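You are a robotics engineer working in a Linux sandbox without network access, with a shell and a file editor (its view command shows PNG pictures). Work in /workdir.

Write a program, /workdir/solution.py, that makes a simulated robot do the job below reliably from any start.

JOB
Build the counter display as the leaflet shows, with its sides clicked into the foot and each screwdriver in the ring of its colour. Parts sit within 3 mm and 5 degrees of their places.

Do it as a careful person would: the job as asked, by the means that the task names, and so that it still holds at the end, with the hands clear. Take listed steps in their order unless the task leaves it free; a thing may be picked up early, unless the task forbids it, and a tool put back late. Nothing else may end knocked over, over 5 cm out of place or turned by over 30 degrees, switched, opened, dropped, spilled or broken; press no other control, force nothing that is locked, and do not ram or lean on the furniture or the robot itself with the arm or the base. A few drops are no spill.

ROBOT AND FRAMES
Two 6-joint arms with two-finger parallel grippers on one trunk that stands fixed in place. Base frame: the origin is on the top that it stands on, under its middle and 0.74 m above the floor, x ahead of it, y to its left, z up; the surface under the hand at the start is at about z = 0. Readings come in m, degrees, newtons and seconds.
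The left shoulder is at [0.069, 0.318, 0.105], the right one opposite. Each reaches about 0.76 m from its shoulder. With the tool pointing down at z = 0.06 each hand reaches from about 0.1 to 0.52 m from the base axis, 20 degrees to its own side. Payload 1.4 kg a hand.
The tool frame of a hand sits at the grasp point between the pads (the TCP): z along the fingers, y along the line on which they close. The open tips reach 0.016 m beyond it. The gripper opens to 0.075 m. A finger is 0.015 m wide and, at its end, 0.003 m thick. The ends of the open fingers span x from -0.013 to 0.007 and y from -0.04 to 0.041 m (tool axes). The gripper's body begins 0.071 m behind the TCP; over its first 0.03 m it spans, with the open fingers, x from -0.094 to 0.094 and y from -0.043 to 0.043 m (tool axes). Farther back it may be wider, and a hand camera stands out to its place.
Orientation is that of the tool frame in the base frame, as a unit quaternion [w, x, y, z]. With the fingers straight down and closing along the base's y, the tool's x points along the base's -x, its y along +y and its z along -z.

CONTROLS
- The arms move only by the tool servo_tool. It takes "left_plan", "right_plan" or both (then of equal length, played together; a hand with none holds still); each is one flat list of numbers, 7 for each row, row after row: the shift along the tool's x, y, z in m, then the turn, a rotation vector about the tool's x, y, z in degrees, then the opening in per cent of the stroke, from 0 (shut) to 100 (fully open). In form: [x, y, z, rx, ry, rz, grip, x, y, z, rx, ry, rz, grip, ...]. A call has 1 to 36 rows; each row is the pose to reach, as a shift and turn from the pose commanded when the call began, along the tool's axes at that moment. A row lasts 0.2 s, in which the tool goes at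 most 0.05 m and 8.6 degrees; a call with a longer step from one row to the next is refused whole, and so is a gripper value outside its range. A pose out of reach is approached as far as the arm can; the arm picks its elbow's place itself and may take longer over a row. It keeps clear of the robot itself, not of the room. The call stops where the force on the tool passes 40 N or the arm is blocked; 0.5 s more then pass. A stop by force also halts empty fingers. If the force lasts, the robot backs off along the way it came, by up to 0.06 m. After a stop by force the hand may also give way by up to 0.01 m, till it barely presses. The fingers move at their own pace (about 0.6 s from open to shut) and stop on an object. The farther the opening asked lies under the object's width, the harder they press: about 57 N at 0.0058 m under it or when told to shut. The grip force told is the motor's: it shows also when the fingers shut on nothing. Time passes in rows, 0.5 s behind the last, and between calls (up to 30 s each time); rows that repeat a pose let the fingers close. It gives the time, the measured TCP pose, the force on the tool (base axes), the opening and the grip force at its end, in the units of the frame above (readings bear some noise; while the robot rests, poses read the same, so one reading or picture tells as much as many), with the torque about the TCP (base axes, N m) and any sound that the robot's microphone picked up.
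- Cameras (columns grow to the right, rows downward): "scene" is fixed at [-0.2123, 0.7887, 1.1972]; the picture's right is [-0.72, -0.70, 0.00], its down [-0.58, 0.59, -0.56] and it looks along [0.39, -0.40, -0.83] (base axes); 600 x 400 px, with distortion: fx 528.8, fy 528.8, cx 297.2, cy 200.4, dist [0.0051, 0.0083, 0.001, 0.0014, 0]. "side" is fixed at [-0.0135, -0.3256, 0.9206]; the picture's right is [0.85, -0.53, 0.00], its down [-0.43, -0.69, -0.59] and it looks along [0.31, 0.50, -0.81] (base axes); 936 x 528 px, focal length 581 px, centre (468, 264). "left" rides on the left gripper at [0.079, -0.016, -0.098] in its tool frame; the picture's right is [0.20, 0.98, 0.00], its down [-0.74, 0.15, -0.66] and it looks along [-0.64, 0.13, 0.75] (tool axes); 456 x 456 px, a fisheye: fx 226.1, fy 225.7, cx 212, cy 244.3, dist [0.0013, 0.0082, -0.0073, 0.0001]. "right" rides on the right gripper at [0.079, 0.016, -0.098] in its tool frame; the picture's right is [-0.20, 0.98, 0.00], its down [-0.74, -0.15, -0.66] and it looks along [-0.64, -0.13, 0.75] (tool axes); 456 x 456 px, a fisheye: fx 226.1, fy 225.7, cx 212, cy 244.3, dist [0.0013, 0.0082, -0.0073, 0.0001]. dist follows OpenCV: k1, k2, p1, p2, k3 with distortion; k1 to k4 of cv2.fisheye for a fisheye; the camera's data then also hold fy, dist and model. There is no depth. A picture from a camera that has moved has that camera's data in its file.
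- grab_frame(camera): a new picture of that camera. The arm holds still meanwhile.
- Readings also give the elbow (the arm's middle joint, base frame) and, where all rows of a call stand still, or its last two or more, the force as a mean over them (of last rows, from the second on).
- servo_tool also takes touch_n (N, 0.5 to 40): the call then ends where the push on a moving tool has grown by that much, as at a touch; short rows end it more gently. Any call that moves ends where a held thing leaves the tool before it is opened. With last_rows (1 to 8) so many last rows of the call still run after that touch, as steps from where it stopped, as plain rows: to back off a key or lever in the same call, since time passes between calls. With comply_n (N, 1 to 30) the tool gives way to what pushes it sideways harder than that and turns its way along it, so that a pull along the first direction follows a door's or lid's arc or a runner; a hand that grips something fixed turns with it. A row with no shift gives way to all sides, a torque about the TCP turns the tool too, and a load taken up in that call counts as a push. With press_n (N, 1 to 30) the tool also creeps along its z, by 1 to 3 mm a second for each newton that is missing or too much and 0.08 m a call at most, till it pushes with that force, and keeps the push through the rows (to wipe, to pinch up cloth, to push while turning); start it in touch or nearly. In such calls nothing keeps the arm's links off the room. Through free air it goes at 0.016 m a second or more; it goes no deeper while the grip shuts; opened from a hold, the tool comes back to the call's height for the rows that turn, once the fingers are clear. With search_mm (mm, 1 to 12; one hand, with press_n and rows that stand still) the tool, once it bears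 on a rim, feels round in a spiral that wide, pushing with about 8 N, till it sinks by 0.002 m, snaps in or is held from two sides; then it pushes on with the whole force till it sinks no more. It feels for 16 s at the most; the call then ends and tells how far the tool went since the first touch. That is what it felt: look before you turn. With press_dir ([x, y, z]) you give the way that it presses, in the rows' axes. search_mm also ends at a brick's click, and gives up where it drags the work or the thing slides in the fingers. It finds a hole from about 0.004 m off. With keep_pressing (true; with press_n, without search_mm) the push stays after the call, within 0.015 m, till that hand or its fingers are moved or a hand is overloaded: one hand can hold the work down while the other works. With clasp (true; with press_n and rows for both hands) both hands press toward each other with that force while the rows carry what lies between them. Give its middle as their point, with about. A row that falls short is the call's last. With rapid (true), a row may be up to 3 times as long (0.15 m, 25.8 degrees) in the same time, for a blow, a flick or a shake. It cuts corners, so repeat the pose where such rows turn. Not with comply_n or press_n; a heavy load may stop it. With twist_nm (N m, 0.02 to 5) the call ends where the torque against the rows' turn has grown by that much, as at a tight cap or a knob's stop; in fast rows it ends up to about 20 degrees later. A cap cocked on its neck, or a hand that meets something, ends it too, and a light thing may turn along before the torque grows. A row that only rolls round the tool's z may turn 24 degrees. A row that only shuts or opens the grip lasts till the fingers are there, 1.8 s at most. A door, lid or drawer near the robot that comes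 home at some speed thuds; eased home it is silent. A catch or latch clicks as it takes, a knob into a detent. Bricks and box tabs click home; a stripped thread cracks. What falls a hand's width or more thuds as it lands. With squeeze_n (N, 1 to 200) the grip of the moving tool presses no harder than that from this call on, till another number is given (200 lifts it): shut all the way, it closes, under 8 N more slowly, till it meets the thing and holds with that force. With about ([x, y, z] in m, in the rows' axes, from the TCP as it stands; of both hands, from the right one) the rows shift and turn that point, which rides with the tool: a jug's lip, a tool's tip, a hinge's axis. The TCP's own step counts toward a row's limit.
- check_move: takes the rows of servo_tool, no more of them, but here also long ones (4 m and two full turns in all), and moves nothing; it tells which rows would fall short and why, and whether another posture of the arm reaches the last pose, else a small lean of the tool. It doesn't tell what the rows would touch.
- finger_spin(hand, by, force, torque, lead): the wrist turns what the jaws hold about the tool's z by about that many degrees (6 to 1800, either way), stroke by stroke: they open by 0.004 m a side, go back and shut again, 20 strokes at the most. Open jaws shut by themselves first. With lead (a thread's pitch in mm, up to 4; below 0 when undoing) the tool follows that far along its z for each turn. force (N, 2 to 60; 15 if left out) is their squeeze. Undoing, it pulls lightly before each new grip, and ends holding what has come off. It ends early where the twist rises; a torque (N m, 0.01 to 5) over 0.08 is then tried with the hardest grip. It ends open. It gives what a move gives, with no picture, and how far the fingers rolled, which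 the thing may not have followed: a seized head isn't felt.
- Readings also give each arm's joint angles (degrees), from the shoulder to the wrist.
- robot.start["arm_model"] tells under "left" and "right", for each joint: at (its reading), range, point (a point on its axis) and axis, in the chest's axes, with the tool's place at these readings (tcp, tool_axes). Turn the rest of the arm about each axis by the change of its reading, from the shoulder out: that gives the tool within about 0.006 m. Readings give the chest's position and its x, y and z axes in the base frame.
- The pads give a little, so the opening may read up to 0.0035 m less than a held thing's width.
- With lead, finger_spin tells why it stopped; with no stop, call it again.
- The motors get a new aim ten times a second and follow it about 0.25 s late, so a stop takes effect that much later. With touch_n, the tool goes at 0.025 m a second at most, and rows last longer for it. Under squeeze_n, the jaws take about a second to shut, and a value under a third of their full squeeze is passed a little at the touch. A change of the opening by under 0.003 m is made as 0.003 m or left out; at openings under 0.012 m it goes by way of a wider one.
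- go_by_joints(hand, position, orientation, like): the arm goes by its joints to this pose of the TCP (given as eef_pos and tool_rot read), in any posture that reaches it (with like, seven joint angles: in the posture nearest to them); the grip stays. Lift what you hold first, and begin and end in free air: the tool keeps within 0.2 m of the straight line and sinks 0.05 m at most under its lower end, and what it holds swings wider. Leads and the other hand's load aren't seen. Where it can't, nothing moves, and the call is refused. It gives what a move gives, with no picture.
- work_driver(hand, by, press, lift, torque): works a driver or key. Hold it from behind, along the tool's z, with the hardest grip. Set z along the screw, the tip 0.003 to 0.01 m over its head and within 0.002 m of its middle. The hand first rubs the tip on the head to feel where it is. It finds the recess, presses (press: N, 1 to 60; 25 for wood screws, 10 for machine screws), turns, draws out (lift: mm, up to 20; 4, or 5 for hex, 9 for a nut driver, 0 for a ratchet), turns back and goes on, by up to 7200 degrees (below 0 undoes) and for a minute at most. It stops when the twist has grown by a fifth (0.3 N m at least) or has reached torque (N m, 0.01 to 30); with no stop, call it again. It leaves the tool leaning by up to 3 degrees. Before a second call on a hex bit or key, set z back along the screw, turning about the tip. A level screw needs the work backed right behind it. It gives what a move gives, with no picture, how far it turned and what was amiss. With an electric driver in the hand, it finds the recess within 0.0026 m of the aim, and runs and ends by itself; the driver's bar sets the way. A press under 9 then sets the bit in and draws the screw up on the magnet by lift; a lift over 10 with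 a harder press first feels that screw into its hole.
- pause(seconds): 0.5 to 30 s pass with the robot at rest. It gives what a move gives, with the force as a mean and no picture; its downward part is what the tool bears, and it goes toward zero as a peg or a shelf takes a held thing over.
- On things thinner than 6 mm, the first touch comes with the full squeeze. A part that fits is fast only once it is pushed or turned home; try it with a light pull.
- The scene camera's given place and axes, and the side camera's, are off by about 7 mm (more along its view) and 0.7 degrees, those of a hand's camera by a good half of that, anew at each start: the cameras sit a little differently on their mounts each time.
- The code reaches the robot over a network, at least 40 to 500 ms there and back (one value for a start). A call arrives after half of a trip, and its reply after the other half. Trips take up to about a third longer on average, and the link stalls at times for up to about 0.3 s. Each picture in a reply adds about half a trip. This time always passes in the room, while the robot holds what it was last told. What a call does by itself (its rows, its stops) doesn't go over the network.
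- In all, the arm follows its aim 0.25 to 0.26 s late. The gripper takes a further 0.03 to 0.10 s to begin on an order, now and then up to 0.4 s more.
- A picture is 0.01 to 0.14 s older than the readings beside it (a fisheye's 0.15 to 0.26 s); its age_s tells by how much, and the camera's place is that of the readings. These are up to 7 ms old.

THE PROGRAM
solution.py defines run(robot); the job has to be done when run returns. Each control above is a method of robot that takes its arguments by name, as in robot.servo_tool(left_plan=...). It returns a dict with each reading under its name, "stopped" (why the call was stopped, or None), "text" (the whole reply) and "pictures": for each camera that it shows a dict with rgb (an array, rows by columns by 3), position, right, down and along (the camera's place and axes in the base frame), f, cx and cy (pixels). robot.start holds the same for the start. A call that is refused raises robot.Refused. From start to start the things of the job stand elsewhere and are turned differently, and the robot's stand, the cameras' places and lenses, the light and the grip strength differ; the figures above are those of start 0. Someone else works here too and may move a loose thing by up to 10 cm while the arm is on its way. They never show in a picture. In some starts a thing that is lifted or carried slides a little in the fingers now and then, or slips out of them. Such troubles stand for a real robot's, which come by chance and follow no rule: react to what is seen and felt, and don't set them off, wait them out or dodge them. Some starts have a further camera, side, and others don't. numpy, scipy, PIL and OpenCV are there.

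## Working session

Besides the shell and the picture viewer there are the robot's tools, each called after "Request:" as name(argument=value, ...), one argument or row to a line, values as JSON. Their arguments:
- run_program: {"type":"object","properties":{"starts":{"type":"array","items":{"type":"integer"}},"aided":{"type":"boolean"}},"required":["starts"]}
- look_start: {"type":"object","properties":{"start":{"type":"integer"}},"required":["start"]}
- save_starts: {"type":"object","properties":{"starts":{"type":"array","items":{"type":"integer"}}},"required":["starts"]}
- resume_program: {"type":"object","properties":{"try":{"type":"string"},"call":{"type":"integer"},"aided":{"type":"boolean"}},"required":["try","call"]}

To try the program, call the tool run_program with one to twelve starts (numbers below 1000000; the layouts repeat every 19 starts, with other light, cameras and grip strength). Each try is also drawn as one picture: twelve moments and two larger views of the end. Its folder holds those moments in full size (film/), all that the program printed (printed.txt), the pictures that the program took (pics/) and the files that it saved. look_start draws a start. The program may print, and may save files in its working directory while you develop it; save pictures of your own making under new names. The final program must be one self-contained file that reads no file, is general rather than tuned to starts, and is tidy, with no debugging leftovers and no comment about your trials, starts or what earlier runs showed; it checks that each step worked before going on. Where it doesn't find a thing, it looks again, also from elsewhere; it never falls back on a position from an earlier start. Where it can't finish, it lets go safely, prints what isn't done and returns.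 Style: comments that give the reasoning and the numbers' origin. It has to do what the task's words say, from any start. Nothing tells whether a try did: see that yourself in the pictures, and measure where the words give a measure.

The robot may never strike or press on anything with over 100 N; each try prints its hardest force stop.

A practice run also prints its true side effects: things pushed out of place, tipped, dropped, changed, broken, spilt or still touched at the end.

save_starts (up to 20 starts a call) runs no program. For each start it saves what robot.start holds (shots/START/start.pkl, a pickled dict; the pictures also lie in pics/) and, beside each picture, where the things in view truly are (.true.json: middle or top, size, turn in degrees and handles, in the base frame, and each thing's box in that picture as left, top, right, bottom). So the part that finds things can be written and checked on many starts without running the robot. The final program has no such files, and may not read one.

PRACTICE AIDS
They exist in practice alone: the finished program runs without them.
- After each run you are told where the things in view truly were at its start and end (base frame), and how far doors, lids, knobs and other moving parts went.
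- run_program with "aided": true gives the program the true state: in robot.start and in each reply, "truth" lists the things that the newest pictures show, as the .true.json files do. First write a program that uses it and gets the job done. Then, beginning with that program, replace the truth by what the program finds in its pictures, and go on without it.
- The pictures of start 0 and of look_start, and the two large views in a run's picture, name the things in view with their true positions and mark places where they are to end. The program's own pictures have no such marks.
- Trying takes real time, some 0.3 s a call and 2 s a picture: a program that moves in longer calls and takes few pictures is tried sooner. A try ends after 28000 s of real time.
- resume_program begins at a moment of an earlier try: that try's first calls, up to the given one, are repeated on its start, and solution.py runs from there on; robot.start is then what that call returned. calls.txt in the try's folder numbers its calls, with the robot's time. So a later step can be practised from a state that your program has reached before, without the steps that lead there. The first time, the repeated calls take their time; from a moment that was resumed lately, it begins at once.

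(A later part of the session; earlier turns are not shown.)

View /workdir/runs/046_start90/film.png

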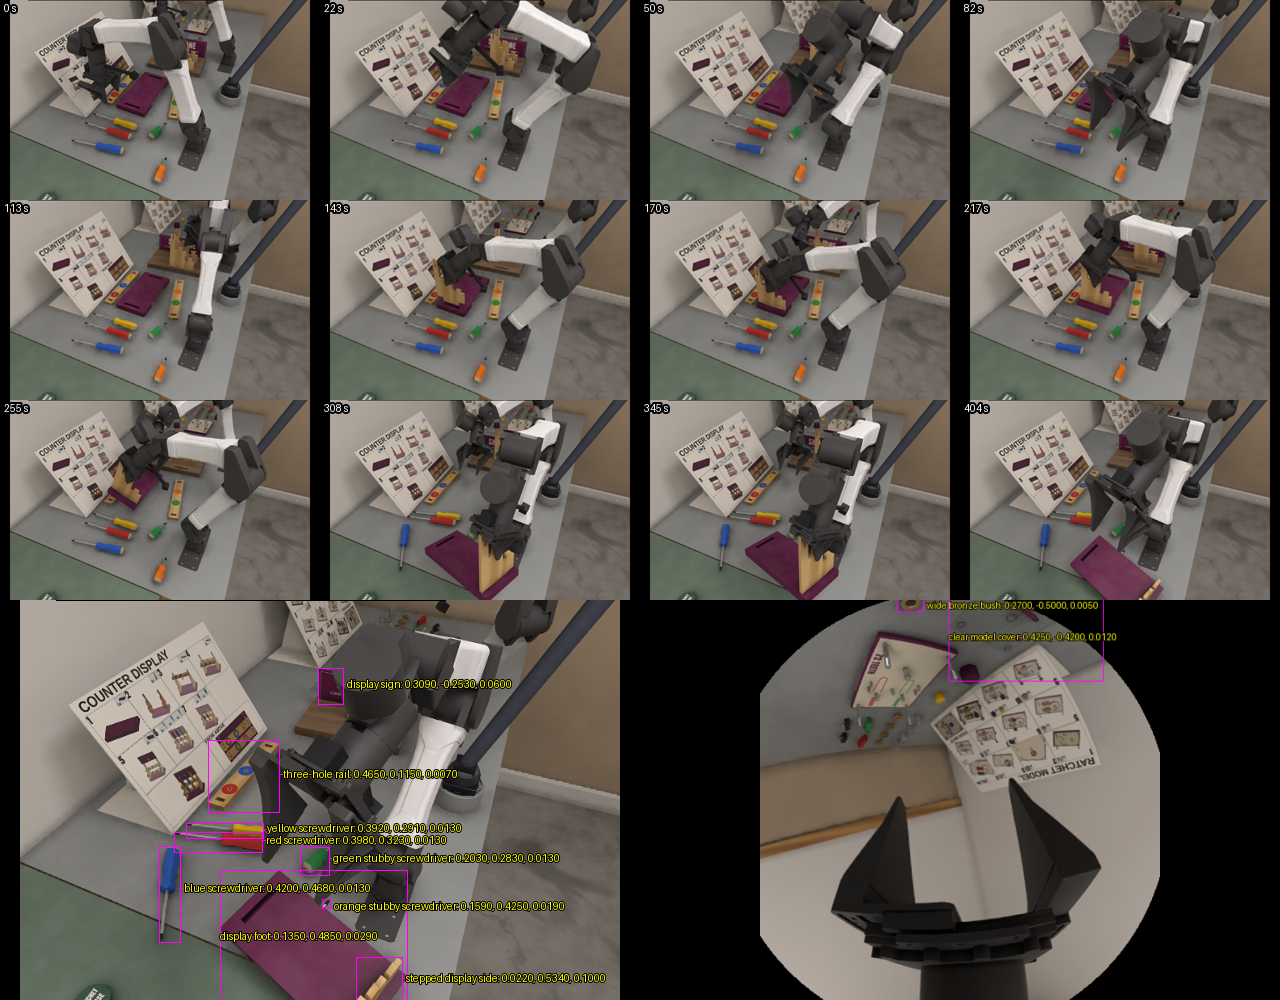

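```bash
cd /workdir; cat src/h_job.py
```

```text
# ---------------------------------------------------------------------------------------------
# The job
# ---------------------------------------------------------------------------------------------

WEIGHT = 1.2   # N, about each part's; so much is handed to its seat before the fingers open


class Seat:
    """Where a part goes. `goals` are its equally good final poses in the base part's axes, `points`
    those of its points that enter the openings, `entry` the height over the goal at which they meet
    the rims, `play` the clearance there in x and y (m), and `loose` how far off it may come to rest
    once it is in. It is let go `drop` over the goal, leaning by `lean`; the hand may brush `ignore`."""

    def __init__(self, part, base, goals, points, entry, play, loose, drop=0.0, lean=0, ignore=()):
        self.part, self.base, self.goals = part, base, np.reshape(goals, (-1, 4, 4))
        self.points, self.entry, self.play, self.loose = np.array(points, float), entry, np.array(play), loose
        self.drop, self.lean, self.ignore, self.goal = drop, turn(1, lean), ignore, self.goals[0]
        self.rise = entry + 0.015 - drop   # from so far over its release the part comes straight down
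        self.hand = None                   # the hand's pose that was planned for it
        self.arm = self.hold = None        # the hand that let it go, and how that held it
        self.misses, self.done = 0, False

    def releases(self):
        return self.base.place() @ up(self.drop) @ self.goals @ self.lean

    def offsets(self):
        """How far the entering points are off their final places, in the base part's axes."""
        return carry(inverse(self.base.place()) @ self.part.place(), self.points) - carry(self.goal, self.points)

    def astray(self):
        """Whether the part is too far off: the job allows 3 mm, less what a picture may be wrong by."""
        return np.abs(self.offsets()).max() > 0.0022

    def tool(self, height, spot=(0, 0)):
        """The hand's pose that holds the part this high over its goal."""
        return self.base.place() @ shift(*spot, height) @ self.goal @ self.lean @ inverse(self.part.pose)


ENDS = [(0, -SIDE_Y * MM, 0), (0, SIDE_Y * MM, 0)]


def side_seat(side, base, goal):
    return Seat(side, base, goal, [(0, 0, -TAB_DEPTH * MM)], TAB_DEPTH * MM, (0.0025, 0.0005), spread(1, 1))


def rest_seat(panel, rest):
    """A panel's own slot in the rest."""
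    if panel.name != "sign":
        return side_seat(panel, rest, IN_REST[panel.name])
    goal = IN_REST["sign"]
    return Seat(panel, rest, goal @ turn(2, np.array([0, 180])), ENDS, REST_TOP * MM - goal[2, 3], (0.003, 0.001), spread(2, 2))


def seats(things):
    """The leaflet's steps 2 to 7, in its order."""
    foot = things["foot"]
    out = [side_seat(things[name], foot, shift(0, y * MM, FOOT_TOP * MM))
           for name, y in (("first side", SIDE_Y), ("second side", -SIDE_Y))]
    # For the rear finger to clear the upper rail, the lower one leans forward. At 8 degrees its
    # slots take up to 9 mm of the tenons; it is let go at 6 and slides down the rest by itself.
    out += [Seat(things[name], foot, shift(x * MM, 0, (FOOT_TOP + z) * MM), ENDS, TENON_HEIGHT * MM,
                 (0.0015, 0.0005), spread((0.4, 0.4, 4), (1.5, 1, 0.1)), *way)
            for (name, (x, z)), way in zip(STEPS.items(), [(), (0.01, -8, [things["three-hole rail"]])])]
    out.append(Seat(things["sign"], foot, shift(FORK_X * MM, 0, (FOOT_TOP + FORK_BOTTOM) * MM) @ turn(2, np.array([0, 180])),
                    ENDS, (POST_TOP - FORK_BOTTOM) * MM, (0.0015, 0.01), spread((0.3, 4, 0.3), (0.1, 1, 0.1))))
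    for name, colour in DRIVERS.items():
        rail, shaft = next(rail for rail in RINGS if colour in RINGS[rail]), things[name].shape.shaft
        goals = shift(0, RINGS[rail][colour] * MM, RAIL_TOP * MM) @ turn(2, np.arange(0, 360, 10))
        out.append(Seat(things[name], things[rail], goals, [(0, 0, -shaft)], shaft, (0.002, 0.002), spread(1, (2, 2, 8))))
    return out


class Builder(Handler):
    def __init__(self, robot):
        super().__init__(robot)
        self.seats = seats(self.things)
        self.friction = 4.0   # N, a first guess for sliding the foot

    def face_front(self):
        """Finds the foot's front: pale lettering runs 60 mm either way from the middle of that face."""
        foot = self.things["foot"]
        y, z = grid(np.arange(-115, 116, 5.0), [10, 13, 16])
        face, middle, ends = np.c_[np.full(len(y), -66.0), y, z] * MM, np.abs(y) < 55, np.abs(y) > 75
        flips = (0, 180)
        for arm, k in self.viewpoints(*((carry(pose, face[::8]), -pose[:3, 0]) for pose in foot.place() @ turn(2, flips))):
            picture = self.watch(arm, foot)[0]
            eye, points = arm.camera.place(), carry(foot.place() @ turn(2, flips[k]), face)
            pixels = picture.pixels(carry(inverse(eye), points))
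            seen = picture.within(pixels) & ~hidden(eye[:3, 3], points, join(self.world.boxes(), self.world.arm_boxes()))
            green = sample(picture.rgb, pixels[None])[0, :, 1]   # purple has little of it
            if min((seen & middle).sum(), (seen & ends).sum()) > 12:
                paler = green[seen & middle].mean() / np.median(green[seen & ends])
                foot.turn_over(turn(2, flips[k] + 180 * (paler < 1.3)))
                return
        raise Trouble("the foot's front can't be seen")

    def slide(self, way):
        """Pinches the foot and slides it along a way, as far as one hold serves and the foot follows."""
        foot, holds, arms = self.things["foot"], foot_holds(), list(self.arms.values())
        tools = (way @ holds.poses[:, None]).reshape(-1, 4, 4)
        ratings = np.array([Space(self.world, arm, holds.opening, ignore=[foot], others=False).rate(
            tools, tools @ shift(z=-holds.back)).reshape(-1, len(way)) for arm in arms])
        counts = np.logical_and.accumulate(ratings > GOOD, -1).sum(-1)
        k, j = np.unravel_index((counts - 20 * holds.costs + ratings.mean(-1) - 99 * (counts < 3)).argmax(), counts.shape)
        arm, hold = arms[k], holds.poses[j]
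        if counts[k, j] < 3:
            raise Trouble("no hand can slide the foot")
        self.park(self.other(arm))
        if not self.reach(arm, foot, hold, holds):
            return
        self.grip(arm, 0)
        for poses in np.array_split(way[1:counts[k, j]], counts[k, j] // 3):
            if abs(arm.width - holds.width) > 0.005:
                break
            foot.attach(arm)
            try:
                for pose in poses:
                    self.drag(arm, pose, hold)
                self.bear(arm, arm.place())
            finally:
                arm.loosen(2 * SLOP)   # what is left of the pull bends the arm
                foot.loosen(spread(2, 3), hold)
                foot.settle(*foot.shape.stances[0])
            self.examine([arm], foot, spread((4, 4, 0), (0, 0, 5)), hold)
            moved, turned = gap(foot.place(), poses[-1])
            if moved > 0.025 or turned > 15:
                break
        self.grip(arm, holds.opening)
        self.move(arm, arm.place() @ shift(z=-holds.back - 0.03), 0.005, pace=0.008)
        self.watch(arm, foot)

    def drag(self, arm, pose, hold):
        """One step of a slide. Friction would bend the arm by 30 mm, so it is added to the aim: it
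        acts against the step as if at 75 mm, the mean radius of the foot's underside. How strong it
        is, is learnt from how far the foot falls short."""
        def way_left():
            level = arm.place() @ inverse(hold)
            x, y = carry(inverse(pose), level[:3, 3])[:2]
            return -np.array([x, y, 0.075 * np.radians(heading((inverse(pose) @ level)[:3, 0]))])

        for _ in range(3):
            x, y, spin = direction = unit(way_left())
            self.exert(arm, pose @ hold, self.friction * np.array([x, y, 0, 0, 0, 0.075 * spin]) @ adjoint(inverse(pose)), 0.006)
            self.friction = np.clip(self.friction + 120 * way_left() @ direction, 1, 14)
            if np.linalg.norm(way_left()) < 0.006:
                break

    def outlook(self, remaining):
        """How well the arms reach the hardest of these seats, as the foot now lies."""
        before, ratings = self.world.save(), []
        for seat in remaining:
            ratings.append(Planner(self.world, seat.part, seat.releases(), seat.rise, seat.ignore).wanted.max())
            seat.part.reset(seat.base, seat.goal, seat.loose)
        self.world.restore(before)
        return min(ratings)

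    def set_foot(self):
        """Step 1. The arms can only build with the front roughly toward them and at a fair
        distance, so a foot that lies otherwise is slid there."""
        foot = self.things["foot"]
        for _ in range(10):
            if foot.lost is not None:
                self.search(foot)
            if abs(heading(foot.place()[:3, 0])) < 25 and self.outlook(self.seats) > 0.3:
                return
            self.put_down()
            way, asides = turning_way(self.world)
            if asides:
                thing, spots = asides.popitem()
                holds = holds_for(thing)
                self.lay_down(thing, spots[self.obtain(thing, lambda: spots, holds.lift)], holds)
            else:
                self.slide(way)
        raise Trouble("the foot would not slide to where the arms can build")

    def post(self, seat):
        """Sends the free hand to where its camera shows the held part and its openings, across the pads."""
        arm, helper = seat.part.parent, self.other(seat.part.parent)
        rims = carry(seat.base.place() @ up(seat.entry + MM) @ seat.goal, seat.points)
        points = np.vstack([carry(seat.part.place(), seat.part.shape.skin(0.1)), *np.linspace(rims, rims + [0, 0, 0.03], 8)])
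        across = arm.place()[:3, 1]
        facing = unit(across * np.sign(across @ (helper.base[:3, 3] - rims[0])) + [0, 0, 0.5])
        later = [arm.solve(seat.tool(seat.drop) @ shift(z=-back))[0] for back in (0, 0.06)]
        score, joints = plan_view(self.world, helper, points, facing, [None, *later])
        if score > 0:
            self.travel(helper, joints)

    def sight_in(self, seat):
        """Measures the held part against its base with both hands' cameras."""
        arm, root, planned = seat.part.parent, seat.base.root(), seat.base.place()
        root.loosen(spread((0.5, 0.5, 0), (0, 0, 0.2)))
        views = self.inspect(arm, self.other(arm))
        if max(borne_out(sights, root) for sights in views) < 0.5:
            root.lose()
            raise Trouble(f"the {root.name} is not where it was")
        if max(borne_out(sights, seat.part) for sights in views) < 0.4:
            raise Trouble(f"the {seat.part.name} can't be made out in the hand")
        moved, turned = gap(planned, seat.base.place())
        if moved > 0.012 or turned > 5:
            raise Trouble(f"the {root.name} has been moved")
        # A driver may hang at any turn, so if it has rolled in the pads, the hand needn't follow.
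        seat.goal = seat.goals[gap(seat.goals @ inverse(seat.part.pose), seat.hand)[1].argmin()]

    def engage(self, seat, depth=0.007):
        """Gets the part into its openings. The arm rests less exactly than their play, so it pecks:
        each miss rules out the place where it came down. Gives the place that let it in."""
        arm, above = seat.part.parent, seat.entry + 0.005
        spots = np.stack(grid(*[np.linspace(-0.004, 0.004, 33)] * 2), -1)
        odds = 1 / (1 + (spots ** 2).sum(1) / 0.0012 ** 2) ** 2
        hits = 1 / (1 + (((spots[:, None] - spots) / (seat.play + 0.0003)) ** 4).sum(-1))
        for _ in range(14):
            spot = spots[(hits @ odds).argmax()]
            self.move(arm, seat.tool(above, spot), 0.002, pace=0.006)
            self.sight_in(seat)
            self.move(arm, seat.tool(above, spot), 0.001)
            where = seat.offsets().mean(0)[:2]
            for force in (0,) if seat.drop else (0, 4):   # just inside, friction may hold it
                self.bear(arm, seat.tool(seat.entry - depth, spot), force, pace=0.002)
                if seat.offsets()[:, 2].mean() > seat.entry - 0.2 * depth:
                    break
                arm.loosen(SLOP)   # a rim may bend the arm, which the readings don't tell
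                self.sight_in(seat)
                if seat.offsets()[:, 2].max() < seat.entry - 0.4 * depth:
                    return seat.offsets().mean(0)[:2] * (seat.play < 0.005)
            odds *= 1 - 0.7 * hits[np.linalg.norm(spots - where, axis=1).argmin()]
            self.bear(arm, seat.tool(above, spot))
        raise Trouble(f"the {seat.part.name} does not go in")

    def sink(self, seat, spot):
        """Lowers a part that is in its openings, in stages, so that a jam is felt before it builds up force."""
        arm = seat.part.parent
        for height in [*np.arange(seat.entry - 0.018, 0.008, -0.028), seat.drop]:
            self.bear(arm, seat.tool(height, spot), WEIGHT * (height == 0), pace=0.005)
            if seat.offsets()[:, 2].min() > height + 0.008:
                self.bear(arm, seat.tool(seat.entry + 0.008, spot))
                raise Trouble(f"the {seat.part.name} jams")

    def click(self, seat, spot):
        """Pushes a side home, harder and harder till its catch is heard."""
        arm = seat.part.parent
        for force in range(5, 35, 5):
            self.bear(arm, seat.tool(0, spot), force)
            if "snap" in self.sounds or "click" in self.sounds:
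                self.bear(arm, seat.tool(0, spot))
                return
        self.bear(arm, seat.tool(seat.entry + 0.008, spot))
        raise Trouble(f"the {seat.part.name} did not click")

    def centre(self, seat, spot):
        """The sign has no stop along its forks, so it is set down anew till it is seen in the middle."""
        arm = seat.part.parent
        for _ in range(6):
            self.sight_in(seat)
            if abs(seat.offsets()[:, 1].mean()) < 0.0008:
                return
            self.move(arm, seat.tool(0.008, spot), 0.001, pace=0.005)
            self.bear(arm, seat.tool(0, spot), WEIGHT)

    def release(self, seat):
        """Lets the part go and draws the fingers off it."""
        part, arm = seat.part, seat.part.parent
        seat.arm, seat.hold, rear = arm, inverse(part.pose), part.place() @ shift(0.02, 0, 0.006)
        self.grip(arm, arm.width + (0.005 if seat.drop else 0.014))
        part.reset(seat.base, seat.goal, seat.loose)
        if seat.drop:   # more lean, about the rear finger's tip, frees it from between the rails
            self.bear(arm, rear @ shift(0.001) @ turn(1, -5) @ inverse(rear) @ arm.place())
        self.move(arm, arm.place() @ shift(z=-holds_for(part).back), 0.005, pace=0.008)

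    def press(self, seat, force):
        """A rail that tips as it is let go wedges on its tenons. The shut fingers, turned as they
        held it, push on its highest part: the edge, beyond the 20 mm tenons, levers it free."""
        slope = (inverse(seat.base.place() @ seat.goal) @ seat.part.place())[2, :2]
        x, y = np.clip(slope * [1, 4], [-0.015, -0.06], [0.015, 0.06])
        tips = shift(*-seat.hold[:3, 3]) @ seat.hold @ shift(z=-TIP_REACH)

        def tool(height):
            return seat.base.place() @ seat.goal @ shift(x, y, height + RAIL_TOP * MM) @ seat.lean @ tips

        self.move(seat.arm, tool(0.035))
        self.grip(seat.arm, 0)
        self.move(seat.arm, tool(0.02), 0.001, pace=0.006)
        self.bear(seat.arm, tool(0), force)
        self.bear(seat.arm, tool(0.035))
        self.grip(seat.arm, 0.04)

    def confirm(self, seat):
        """Looks at a part that has been let go. One view alone may show it edge-on and mislead, so
        both hands look; if they don't see it, they look from elsewhere."""
        part, front = seat.part, unit(seat.base.place()[:3, :3] @ [-1, 0, 1])
        part.reset(seat.base, seat.goal, seat.loose)
        elsewhere = ([arm] for arm, _ in self.viewpoints((carry(part.place(), part.shape.skin(0.1)), front)))
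        for arms in itertools.chain([[seat.arm, self.other(seat.arm)]], elsewhere):
            if max(borne_out(sights, part) for sights in self.examine(arms, part, spread((3, 3, 7), 3))) > 0.45:
                return
        seat.done = False
        part.lose()
        self.search(part)   # if it is nowhere else, the next attempt looks at its place again
        raise Trouble(f"the {part.name} is not in its place")

    def hover(self, seat, height):
        """Brings the part over its place. A long move ends up to 20 mm off, so it ends higher if it can."""
        arm, heights = seat.part.parent, height + np.array([0.025, 0.012, 0])
        joints, room = arm.solve(seat.tool(heights))
        free = (room > 3) & (self.space(arm).clearance(joints) > 0.008)
        self.go(arm, seat.tool(heights[np.r_[free[:-1], True].argmax()]))
        self.move(arm, seat.tool(height), 0.005)

    def insert(self, seat):
        """Fetches the part and lowers it into its openings. Gives the place that let it in."""
        seat.goal = seat.goals[self.obtain(seat.part, seat.releases, seat.rise, seat.ignore)]
        seat.hand = seat.goal @ inverse(seat.part.pose)
        seat.misses += 1
        self.park(self.other(seat.part.parent))
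        self.hover(seat, seat.entry + 0.018)
        self.post(seat)
        self.sight_in(seat)
        self.sounds = ""
        spot = self.engage(seat)
        self.sink(seat, spot)
        seat.misses = 0
        return spot

    def install(self, seat):
        part = seat.part
        if seat.misses > 1 and part.name not in IN_REST:   # another hold may show it better
            seat.misses = 0
            self.put_down()
        if part.parent is not seat.base or (part.name == "sign" and seat.astray()):
            spot = self.insert(seat)
            if part.name == "sign":
                self.centre(seat, spot)
            elif part.name in IN_REST:
                self.click(seat, spot)
            self.release(seat)
        self.confirm(seat)
        for force in (6, 10, 14):
            if part.name in RINGS and seat.offsets()[:, 2].max() > 0.002:
                self.press(seat, force)
                self.confirm(seat)
        # A clicked side or a hanging driver can't be partly in place.
        if part.name in (*RINGS, "sign") and seat.astray():
            raise Trouble(f"the {part.name} sits {np.abs(seat.offsets()).max() / MM:.1f} mm off its place")
        if part.name not in DRIVERS:   # its fit holds it more exactly than a picture tells
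            along = seat.offsets()[:, 1].mean() * (part.name == "sign")
            part.reset(seat.base, shift(y=along) @ seat.goal, spread(0.2, 0.1))
        seat.done = True

    def put_down(self):
        """Empties the hands: a panel goes back into the rest, anything else onto a free spot."""
        for thing in filter(None, map(self.held, self.arms.values())):
            if thing.name in IN_REST:
                seat = rest_seat(thing, self.things["rest"])
                self.insert(seat)
                self.release(seat)
            else:
                self.lay_down(thing, Planner(self.world, thing, thing.place()[None], 0).spot(), holds_for(thing))

    def review(self):
        """Looks over the finished display, as a later step may have knocked a driver out."""
        foot = self.things["foot"]
        points = np.vstack([carry(part.place(), part.shape.skin(0.1)) for part in self.world.members(foot)])
        drivers = [seat for seat in self.seats if seat.part.name in DRIVERS]
        unseen = drivers
        for arm, _ in self.viewpoints((points[::4], unit(foot.place()[:3, :3] @ [-1, 0, 1]))):
            sights = self.watch(arm, foot)[1].values()
            unseen = [seat for seat in unseen if borne_out(sights, seat.part) < 0.45]
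            if not unseen:
                break
        for seat in unseen:
            self.install(seat)

    def insist(self, step, *arguments):
        """Does a step, and begins it anew from wherever things are if something goes wrong. Gives
        whether it was done."""
        for attempt in range(8):
            try:
                if attempt:
                    self.recover()
                step(*arguments)
                return True
            except (Trouble, ValueError) as trouble:   # a ValueError is a fit without a solution
                print(f"{step.__name__}: {trouble}")
        return False

    def withdraw(self):
        """Takes the hands away. What no place could be found for is lowered till it touches."""
        for arm in self.arms.values():
            thing = self.held(arm)
            if thing:
                with contextlib.suppress(Trouble):
                    self.play(arm, between(arm.aim, up(0.02 - arm.aim[2, 3]) @ arm.aim, np.linspace(0, 1, 26)), touch_n=4)
                self.grip(arm, STROKE)
                thing.attach(None)
                self.recover()
            self.park(arm)

    def build(self):
        steps = [(self.survey,), (self.face_front,), (self.set_foot,), *((self.install, seat) for seat in self.seats), (self.review,)]
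        finished = all(self.insist(*step) for step in steps)
        self.insist(self.put_down)
        self.insist(self.withdraw)
        if finished:
            print("The display is built.")
        else:
            print("Not done:", ", ".join(seat.part.name for seat in self.seats if not seat.done) or "the last look over it")


def run(robot):
    Builder(robot).build()
```

```bash
cd /workdir; cat src/e_robot.py src/g_handling.py
```

```text
# ---------------------------------------------------------------------------------------------
# Moving and looking
# ---------------------------------------------------------------------------------------------

STROKE = 0.075
# Degrees that each joint gives per N m, measured by pressing: its motor's spring and its flex.
GIVE = np.array([0.72, 0.77, 0.87, 6.0, 6.3, 6.3])
PARK = {"left": np.array([70.0, -35, 105, 55, 0, 0]), "right": np.array([-45.0, -35, 105, 55, 0, 0])}
TABLE = (np.array([0.0, -0.65]), np.array([0.62, 0.9]))   # the part of the table that the arms reach
SURE = 1.35   # a mark from World.find that only the thing itself gets
# Postures that keep the hand over 0.24 m high. The second set is for what the first did not show.
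SWEEPS = [{"left": [(10, -25, 95, 75, 0, 0), (-25, -15, 85, 80, -20, -45), (-60, -30, 100, 80, 15, 10),
                    (25, -5, 75, 80, 25, 50), (50, -40, 103, 82, -5, -10), (80, -30, 100, 80, -20, 20)],
           "right": [(5, -35, 100, 82, 0, 0), (35, -15, 85, 80, 20, 45), (65, -5, 75, 80, -20, -20)]},
          {"left": [(100, -10, 80, 80, 0, 60), (35, 5, 65, 80, 0, -60), (-10, -45, 104, 82, 0, 0),
                    (-45, 5, 65, 80, 0, 60), (-70, -10, 80, 80, 0, -60)],
           "right": [(-20, -10, 80, 80, 0, -50), (25, -40, 103, 82, 0, 0), (50, 10, 60, 80, 0, 60)]}]


class Worker:
    def __init__(self, robot):
        self.robot, self.world = robot, World(robot.start)
        self.things, self.arms = self.world.things, self.world.arms
        self.grips = dict.fromkeys(HANDS, 100.0)
        self.sounds = ""
        for hand in HANDS:
            self.world.fit_fingers(self.world.picture(hand, robot.start["pictures"][hand]))

    def play(self, arm, reads, grip=None, **options):
        """Sends poses, given as they would be read in free air. arm.aim is that pose for the
        present command."""
        if grip is not None:
            self.grips[arm.name] = float(np.clip(100 * grip / STROKE, 0, 100))
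        for k in range(0, len(reads), 26):   # so few rows never turn by half a turn
            steps = to_step(inverse(arm.aim) @ np.array(reads[k:k + 26]))
            rows = np.c_[steps[:, :3], np.degrees(steps[:, 3:]), np.full(len(steps), self.grips[arm.name])]
            try:
                reply = self.robot.servo_tool(**{arm.name + "_plan": rows.ravel().tolist()}, **options)
            except self.robot.Refused as refusal:
                raise Trouble(f"a move was refused: {refusal}") from None
            self.sounds += str(reply.get("heard", ""))
            for each in self.arms.values():
                each.note(reply)
            if reply["stopped"]:
                arm.aim = arm.read
                raise Trouble(f"the {arm.name} arm was stopped: {reply['stopped']}")
            arm.aim = reads[k + len(steps) - 1]

    def glide(self, arm, reads, slack):
        """A move through free air. It teaches how far the arm comes to rest off its command, and
        counts as held up where that changes by more than the slack and what the way explains."""
        far, turned = gap(np.array([arm.aim, *reads[:-1]]), np.array(reads))
        way = np.maximum(far, 0.003 * turned).sum()
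        self.play(arm, reads)
        short = gap(arm.aim, arm.read)[0]
        if short > slack + min(0.15 * way, 0.02):
            self.play(arm, self.line(arm, arm.read_joints))   # takes the push off
            raise Trouble(f"the {arm.name} arm was held up {short / MM:.0f} mm from its aim")
        # Each rest scatters by about 0.8 mm, so a short move is believed only by half.
        arm.aim = between(arm.aim, arm.read, min(1.0, 0.5 + way / 0.04))

    def line(self, arm, joints, pace=0.012):
        """Readings on the straight way to a posture. The last is repeated, as the arm follows late."""
        goal = link_poses(arm.base, joints)[-1]
        far, turned = gap(arm.aim, goal)
        count = int(max(far, turned * 0.003) / pace) + 1
        return [*between(arm.aim, goal, np.arange(1, count + 1) / count), goal, goal]

    def posture(self, arm, tool):
        joints, room = arm.solve(tool)
        if room < -1 or not np.allclose(arm.tool(joints), tool, atol=0.003):
            raise Trouble(f"out of the {arm.name} arm's reach")
        return joints

    def move(self, arm, tool, tolerance=0.003, pace=0.012):
        """Goes straight to a true pose, then works off what friction left over."""
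        for _ in range(4):
            self.glide(arm, self.line(arm, self.posture(arm, tool), pace), max(2 * tolerance, 0.007))
            far, turned = gap(arm.place(), tool)
            if max(far, turned * 0.002) < tolerance:
                break

    def exert(self, arm, tool, wrench, pace):
        """Holds a true pose and exerts a force and a torque (about the base's origin). The joints
        are springs, so each is aimed beyond its place by its own share of the load; a plain aim
        along the force would tip the wrist."""
        joints = self.posture(arm, tool)
        self.play(arm, self.line(arm, joints + GIVE * (wrench @ joint_axes(*arm.truth(joints))), pace))

    def bear(self, arm, tool, force=0.0, pace=0.004):
        """Holds a true pose and bears down with a force."""
        down = np.array([0, 0, -force])
        self.exert(arm, tool, np.r_[down, np.cross(tool[:3, 3], down)], pace)

    def held(self, arm):
        return next((thing for thing in self.world.known() if thing.parent is arm), None)

    def space(self, arm, **options):
        thing = self.held(arm)
        return Space(self.world, arm, arm.width, thing and (thing, thing.pose), **options)

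    def travel(self, arm, joints):
        """Goes to a posture by a free way."""
        way, reads = self.space(arm).route(arm.read_joints, joints), self.line(arm, arm.read_joints)[:-3]
        for a, b in zip(way, way[1:]):
            poses = link_poses(arm.base, np.linspace(a, b, 20))[-1]
            far, turned = gap(poses[:-1], poses[1:])
            count = int(19 * max(far.max() / 0.036, turned.max() / 6.5) * np.pi / 2) + 1
            shares = (1 - np.cos(np.pi * np.arange(1, count + 1) / count)) / 2   # eases in and out
            reads += list(link_poses(arm.base, a + np.outer(shares, b - a))[-1])
        self.glide(arm, reads + reads[-1:] * 2, 0.01)

    def grip(self, arm, width):
        self.play(arm, [arm.aim] * 2, width)

    def snap(self, name):
        return self.world.picture(name, self.robot.grab_frame(camera=name)["pictures"][name])

    def look(self, name, picture=None):
        """Fits a new picture. Gives the sights by thing; those that it doesn't bear out change nothing."""
        world, picture = self.world, picture or self.snap(name)
        things, doubted, aimed = world.known(), {}, False
        for thing in things:
            if thing.parent in self.arms.values():
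                thing.loosen(spread(0.3, 0.3), inverse(thing.pose))
        while True:
            standing = [s.thing for s in world.sights(picture, things) if not s.thing.rides(picture.camera.parent)]
            if standing and (aimed or world.blur(picture, standing) > 4):
                world.aim(picture, standing)
            sights, cover = world.fit(picture, lambda: world.sights(picture, things), (10, 7, 5, 3, 2, 2))
            weak = [sight for sight in sights if sight.support < 0.45]
            if not weak:
                world.commit(cover)
                break
            world.trial = np.zeros(len(world.trial))
            if not aimed and len(weak) > 0.5 * len(sights):
                aimed = True
                continue
            doubted.update({sight.thing: sight for sight in weak})
            things = [thing for thing in things if thing not in doubted]
        return picture, {**doubted, **{sight.thing: sight for sight in sights}}

    def rise(self, arm):
        """Straight up from the start, till the hand is above everything. That high, the wrist only
        reaches with the fingers tilted outward."""
        tool, yaw = arm.place(), turn(2, arm.read_joints[0])
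        goal = shift(*tool[:2, 3], 0.29) @ yaw @ turn(1, -36) @ inverse(shift(*tool[:3, 3]) @ yaw) @ tool
        self.move(arm, goal, 0.02, pace=0.02)

    def discover(self, picture, sights, marks):
        """Looks in a picture for all that is not yet surely found. The parts lie round the foot."""
        foot = self.things["foot"]
        for thing in marks:
            if thing in sights and sights[thing].support < 0.3 and sights[thing].worth.sum() > 20:
                marks[thing] = 0
            if marks[thing] > SURE or (thing.name in DRIVERS and not picture.fisheye):
                continue
            if thing.name == "rest":
                self.world.fill_rest()
            if thing is foot:
                marks[thing] = self.world.find(picture, thing, *TABLE, marks[thing])
            elif foot.pose is not None:
                middle = foot.place()[:2, 3]
                marks[thing] = self.world.find(picture, thing, np.maximum(TABLE[0], middle - 0.5),
                                               np.minimum(TABLE[1], middle + 0.5), marks[thing])

    def survey(self):
        """Finds all parts. The sweeps, with the wrists turned this way and that, also show the arms' errors."""
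        marks = {thing: 0 for thing in self.things.values() if thing.name not in IN_REST}
        for hand, arm in self.arms.items():
            if arm.place()[2, 3] < 0.2:
                self.rise(arm)
            self.travel(arm, PARK[hand])
        for name in self.world.cameras:
            if name not in HANDS:
                self.discover(*self.look(name), marks)
        for sweeps in SWEEPS:
            for hand, arm in self.arms.items():
                for joints in sweeps[hand]:
                    self.travel(arm, np.array(joints, float))
                    picture = self.snap(hand)
                    self.world.fit_fingers(picture)
                    self.discover(*self.look(hand, picture), marks)
                self.travel(arm, PARK[hand])
            if min(marks.values()) > 0:
                break
        missing = [thing.name for thing in marks if thing.pose is None and thing.name != "leaflet"]
        if missing:
            raise Trouble("not found: " + ", ".join(missing))
        across = [thing.place()[1, 3] for thing in self.world.known() if thing.name not in RINGS]
        self.world.breadth = (min(across), max(across))
# ---------------------------------------------------------------------------------------------
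# Taking and placing parts
# ---------------------------------------------------------------------------------------------

SLIDE = spread((4.5, 0.6, 4.5), (1.2, 4.5, 1.2))   # in the tool's axes: a held thing slides along the pads
EMPTY = 0.002   # shut fingers read less than this; on the thinnest part they read 0.004 m


class Handler(Worker):
    def park(self, arm):
        if np.abs(arm.read_joints - PARK[arm.name]).max() > 5:
            self.travel(arm, PARK[arm.name])

    def other(self, arm):
        return next(each for each in self.arms.values() if each is not arm)

    def go(self, arm, tool):
        self.travel(arm, self.posture(arm, tool))

    def watch(self, arm, *wanted):
        """Looks, and follows what has been moved on the table: the wanted things, or what they stand
        on, and whatever else is not where it was."""
        picture, sights = self.look(arm.name)
        roots = [thing.root() for thing in wanted]
        roots += [thing.root() for thing, sight in sights.items()
                  if sight.share > 0.4 and borne_out(sights.values(), thing.root()) < 0.55]
        moved = [root for root in dict.fromkeys(roots) if root.shape and root.name != "leaflet"
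                 and self.world.find_near(picture, root, sights.values())]
        return self.look(arm.name, picture) if moved else (picture, sights)

    def viewpoints(self, *targets):
        """Brings the empty hands, the best view first, to where they see one of the targets (points
        and the direction that they face). Yields the arm and the target's number each time."""
        views = [(*plan_view(self.world, arm, *target), arm, k)
                 for arm in self.arms.values() if not self.held(arm) for k, target in enumerate(targets)]
        for score, joints, arm, k in sorted(views, key=lambda view: -view[0]):
            if score > 0:
                self.park(self.other(arm))
                self.travel(arm, joints)
                yield arm, k

    def examine(self, arms, thing, sigma, about=np.eye(4)):
        """Looks with each of these hands at a thing that may be off by `sigma` about a frame in its
        axes. Gives the sights of each picture."""
        def looks(pictures):
            for arm, picture in zip(arms, pictures):
                if thing.parent in self.arms.values():
                    thing.loosen(sigma / 3, about)
                yield self.look(arm.name, picture) if picture else self.watch(arm)

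        views = list(looks([None] * len(arms)))
        own = [sights[thing] for _, sights in views if thing in sights]
        if own and self.world.refit(own, sigma, about):
            views = list(looks([picture for picture, _ in views]))
        return [sights.values() for _, sights in views]

    def inspect(self, arm, *helpers):
        """Looks at a held thing, which may have slid in the pads, and at what lies round it. The
        hand's own camera sees the pads edge-on, so a helping hand's has the last word."""
        thing = self.held(arm)
        if arm.width < EMPTY:
            raise Trouble(f"the {thing.name} is not in the hand")
        return self.examine([arm, *helpers], thing, SLIDE, inverse(thing.pose))

    def search(self, thing):
        """Looks for a missing thing with the fixed cameras and from above, first from the postures
        nearest to where it was."""
        last, mark = thing.lost[:3, 3], 0
        views = [(self.arms[hand], np.array(joints, float)) for sweeps in SWEEPS for hand in HANDS for joints in sweeps[hand]]

        def off_centre(view):
            eye = view[0].tool(view[1]) @ view[0].camera.pose
            local = carry(inverse(eye), last)
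            return np.linalg.norm(local) * (2 - unit(local)[2]) ** 3

        for name in self.world.cameras:
            if name not in HANDS and thing.name not in DRIVERS:
                mark = self.world.find(self.look(name)[0], thing, *TABLE, mark)
        for arm, joints in sorted(views, key=off_centre):
            if not self.held(arm) and self.space(arm, others=False).clearance(joints[None])[0] > TRAVEL_GAP:
                self.park(self.other(arm))
                self.travel(arm, joints)
                found = self.world.find(self.watch(arm)[0], thing, *TABLE, mark)
                if found > SURE or found == mark > 0:
                    return
                mark = found
        if thing.lost is not None:
            raise Trouble(f"the {thing.name} is nowhere to be seen")

    def reach(self, arm, thing, hold, holds):
        """Brings the open fingers round a thing, with a look at each stage. Gives up, with False,
        if the thing turns out to lie elsewhere."""
        planned = thing.place()

        def tool(back):
            return thing.place() @ hold @ shift(z=-back)

        self.grip(arm, holds.opening)
        far = holds.back + 0.05
        self.go(arm, tool(far if self.space(arm).rate(tool(far)[None], need=0.01)[0] > 0 else holds.back))
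        thing.loosen(spread(1, 0.5))
        if thing.parent is self.other(arm):
            self.inspect(thing.parent, arm)
        for back, last in ((holds.back, False), (0, False), (0, True)):
            if borne_out(self.watch(arm, thing)[1].values(), thing) < 0.25:
                if thing.parent is not self.other(arm):
                    thing.root().lose()
                raise Trouble(f"the {thing.name} is not where it was")
            moved, turned = gap(planned, thing.place())
            if moved > 0.015 or turned > 10:
                if last:
                    self.move(arm, arm.place() @ shift(z=-holds.back), 0.01)
                return False
            self.move(arm, tool(back), 0.0012 if last else min((holds.opening - holds.width) / 5, 0.003), pace=0.008)
        return True

    def clamp(self, arm, thing, hold, holds):
        """Shuts the fingers. They centre the thing and turn it flat to their pads."""
        slip = to_step(inverse(arm.place()) @ thing.place() @ hold) * [1, 0, 1, 0, 1, 0]
        self.grip(arm, 0)
        if arm.width < EMPTY or abs(arm.width - holds.width) > 0.004:   # the pads give up to 3.5 mm
            self.grip(arm, holds.opening)
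            raise Trouble(f"the fingers missed the {thing.name}")
        thing.reset(arm, from_step(slip) @ inverse(hold), np.zeros(6))
        thing.loosen(spread((0.5, 0.4, 0.5), (0.7, 0.5, 0.7)), inverse(thing.pose))

    def take(self, thing, planner):
        """Picks a thing up. Where the open fingers have no room, a narrow hold fetches it out to a free spot."""
        try:
            arm, hold = planner.pick()
        except Trouble:
            if thing.name in IN_REST or planner.wanted.max() <= 0:
                raise
            planner = Planner(self.world, thing, planner.spots()[0][:30], planner.holds.lift, narrow=True)
            arm, hold = planner.pick()
        self.park(self.other(arm))
        thing.tried.append((arm, hold))
        if self.reach(arm, thing, hold, planner.holds):
            self.clamp(arm, thing, hold, planner.holds)
            self.move(arm, up(planner.holds.lift) @ arm.place(), 0.006, pace=0.006)
            self.inspect(arm)
        else:
            thing.tried.pop()

    def hand_over(self, thing, planner):
        giver, taker = thing.parent, self.other(thing.parent)
        joints, hold = planner.meeting(giver, taker)
        self.park(taker)
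        self.travel(giver, joints)
        self.inspect(giver)
        if self.reach(taker, thing, hold, planner.holds):
            self.clamp(taker, thing, hold, planner.holds)
            self.grip(giver, planner.holds.opening)
            self.move(giver, giver.place() @ shift(z=-planner.holds.back - 0.02), 0.01)
            self.inspect(taker)
            self.park(giver)

    def lay_down(self, thing, spot, holds):
        """Puts a held thing on the table or on the rest."""
        arm = thing.parent

        def tool(height):
            return up(height) @ spot @ inverse(thing.pose)

        self.go(arm, tool(holds.lift))
        self.inspect(arm)
        self.move(arm, tool(0.006), pace=0.006)
        self.bear(arm, tool(-0.001), pace=0.002)
        self.grip(arm, arm.width + LET_GO)
        stance, sigma = thing.shape.stances[0]
        thing.loosen(spread(1.5, 3))
        thing.settle(up(spot[2, 3] - stance[2, 3]) @ stance, sigma)
        self.move(arm, arm.place() @ shift(z=-holds.back), 0.005, pace=0.008)
        self.watch(arm, thing)

    def obtain(self, thing, goals, rise, ignore=()):
        """Gets a thing into a hand that can bring it to one of its goals, which a function gives, as
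        they may move. Tells which."""
        for _ in range(8):
            for root in (self.things["foot"], thing.root()):
                if root.lost is not None:
                    self.search(root)
            planner = Planner(self.world, thing, goals(), rise, ignore)
            if thing.parent not in self.arms.values():
                self.take(thing, planner)
                continue
            ratings = planner.places(thing.parent, inverse(thing.pose)[None])[0]
            if ratings.max() > 0.05:
                return ratings.argmax()
            if thing.name in IN_REST:
                self.hand_over(thing, planner)
            else:
                self.lay_down(thing, planner.spot(), planner.holds)
        raise Trouble(f"found no hold that brings the {thing.name} to its place")

    def recover(self):
        """After a trouble: notes what has left the hands, and draws them away from what they may touch."""
        for arm in self.arms.values():
            self.play(arm, [arm.aim] * 3)   # fingers that have just lost a thing take 0.6 s to shut
            thing = self.held(arm)
            if thing and arm.width < EMPTY:
                thing.lose(fallen=True)
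            if not self.held(arm) and self.grips[arm.name] == 0:
                self.grip(arm, arm.width + 0.012)
            rise, back = grid([0, 0.025, 0.05], [0] if self.held(arm) else [0, 0.04])
            ways = up(rise) @ arm.place() @ shift(z=-back)
            joints, room = arm.solve(ways)
            gaps = np.minimum(self.space(arm).clearance(joints), 0.015) - 0.01 * (rise + back)
            best = np.argmax(np.where(room > 0, gaps, -1))
            if best:
                self.move(arm, ways[best], 0.012, pace=0.006)
```

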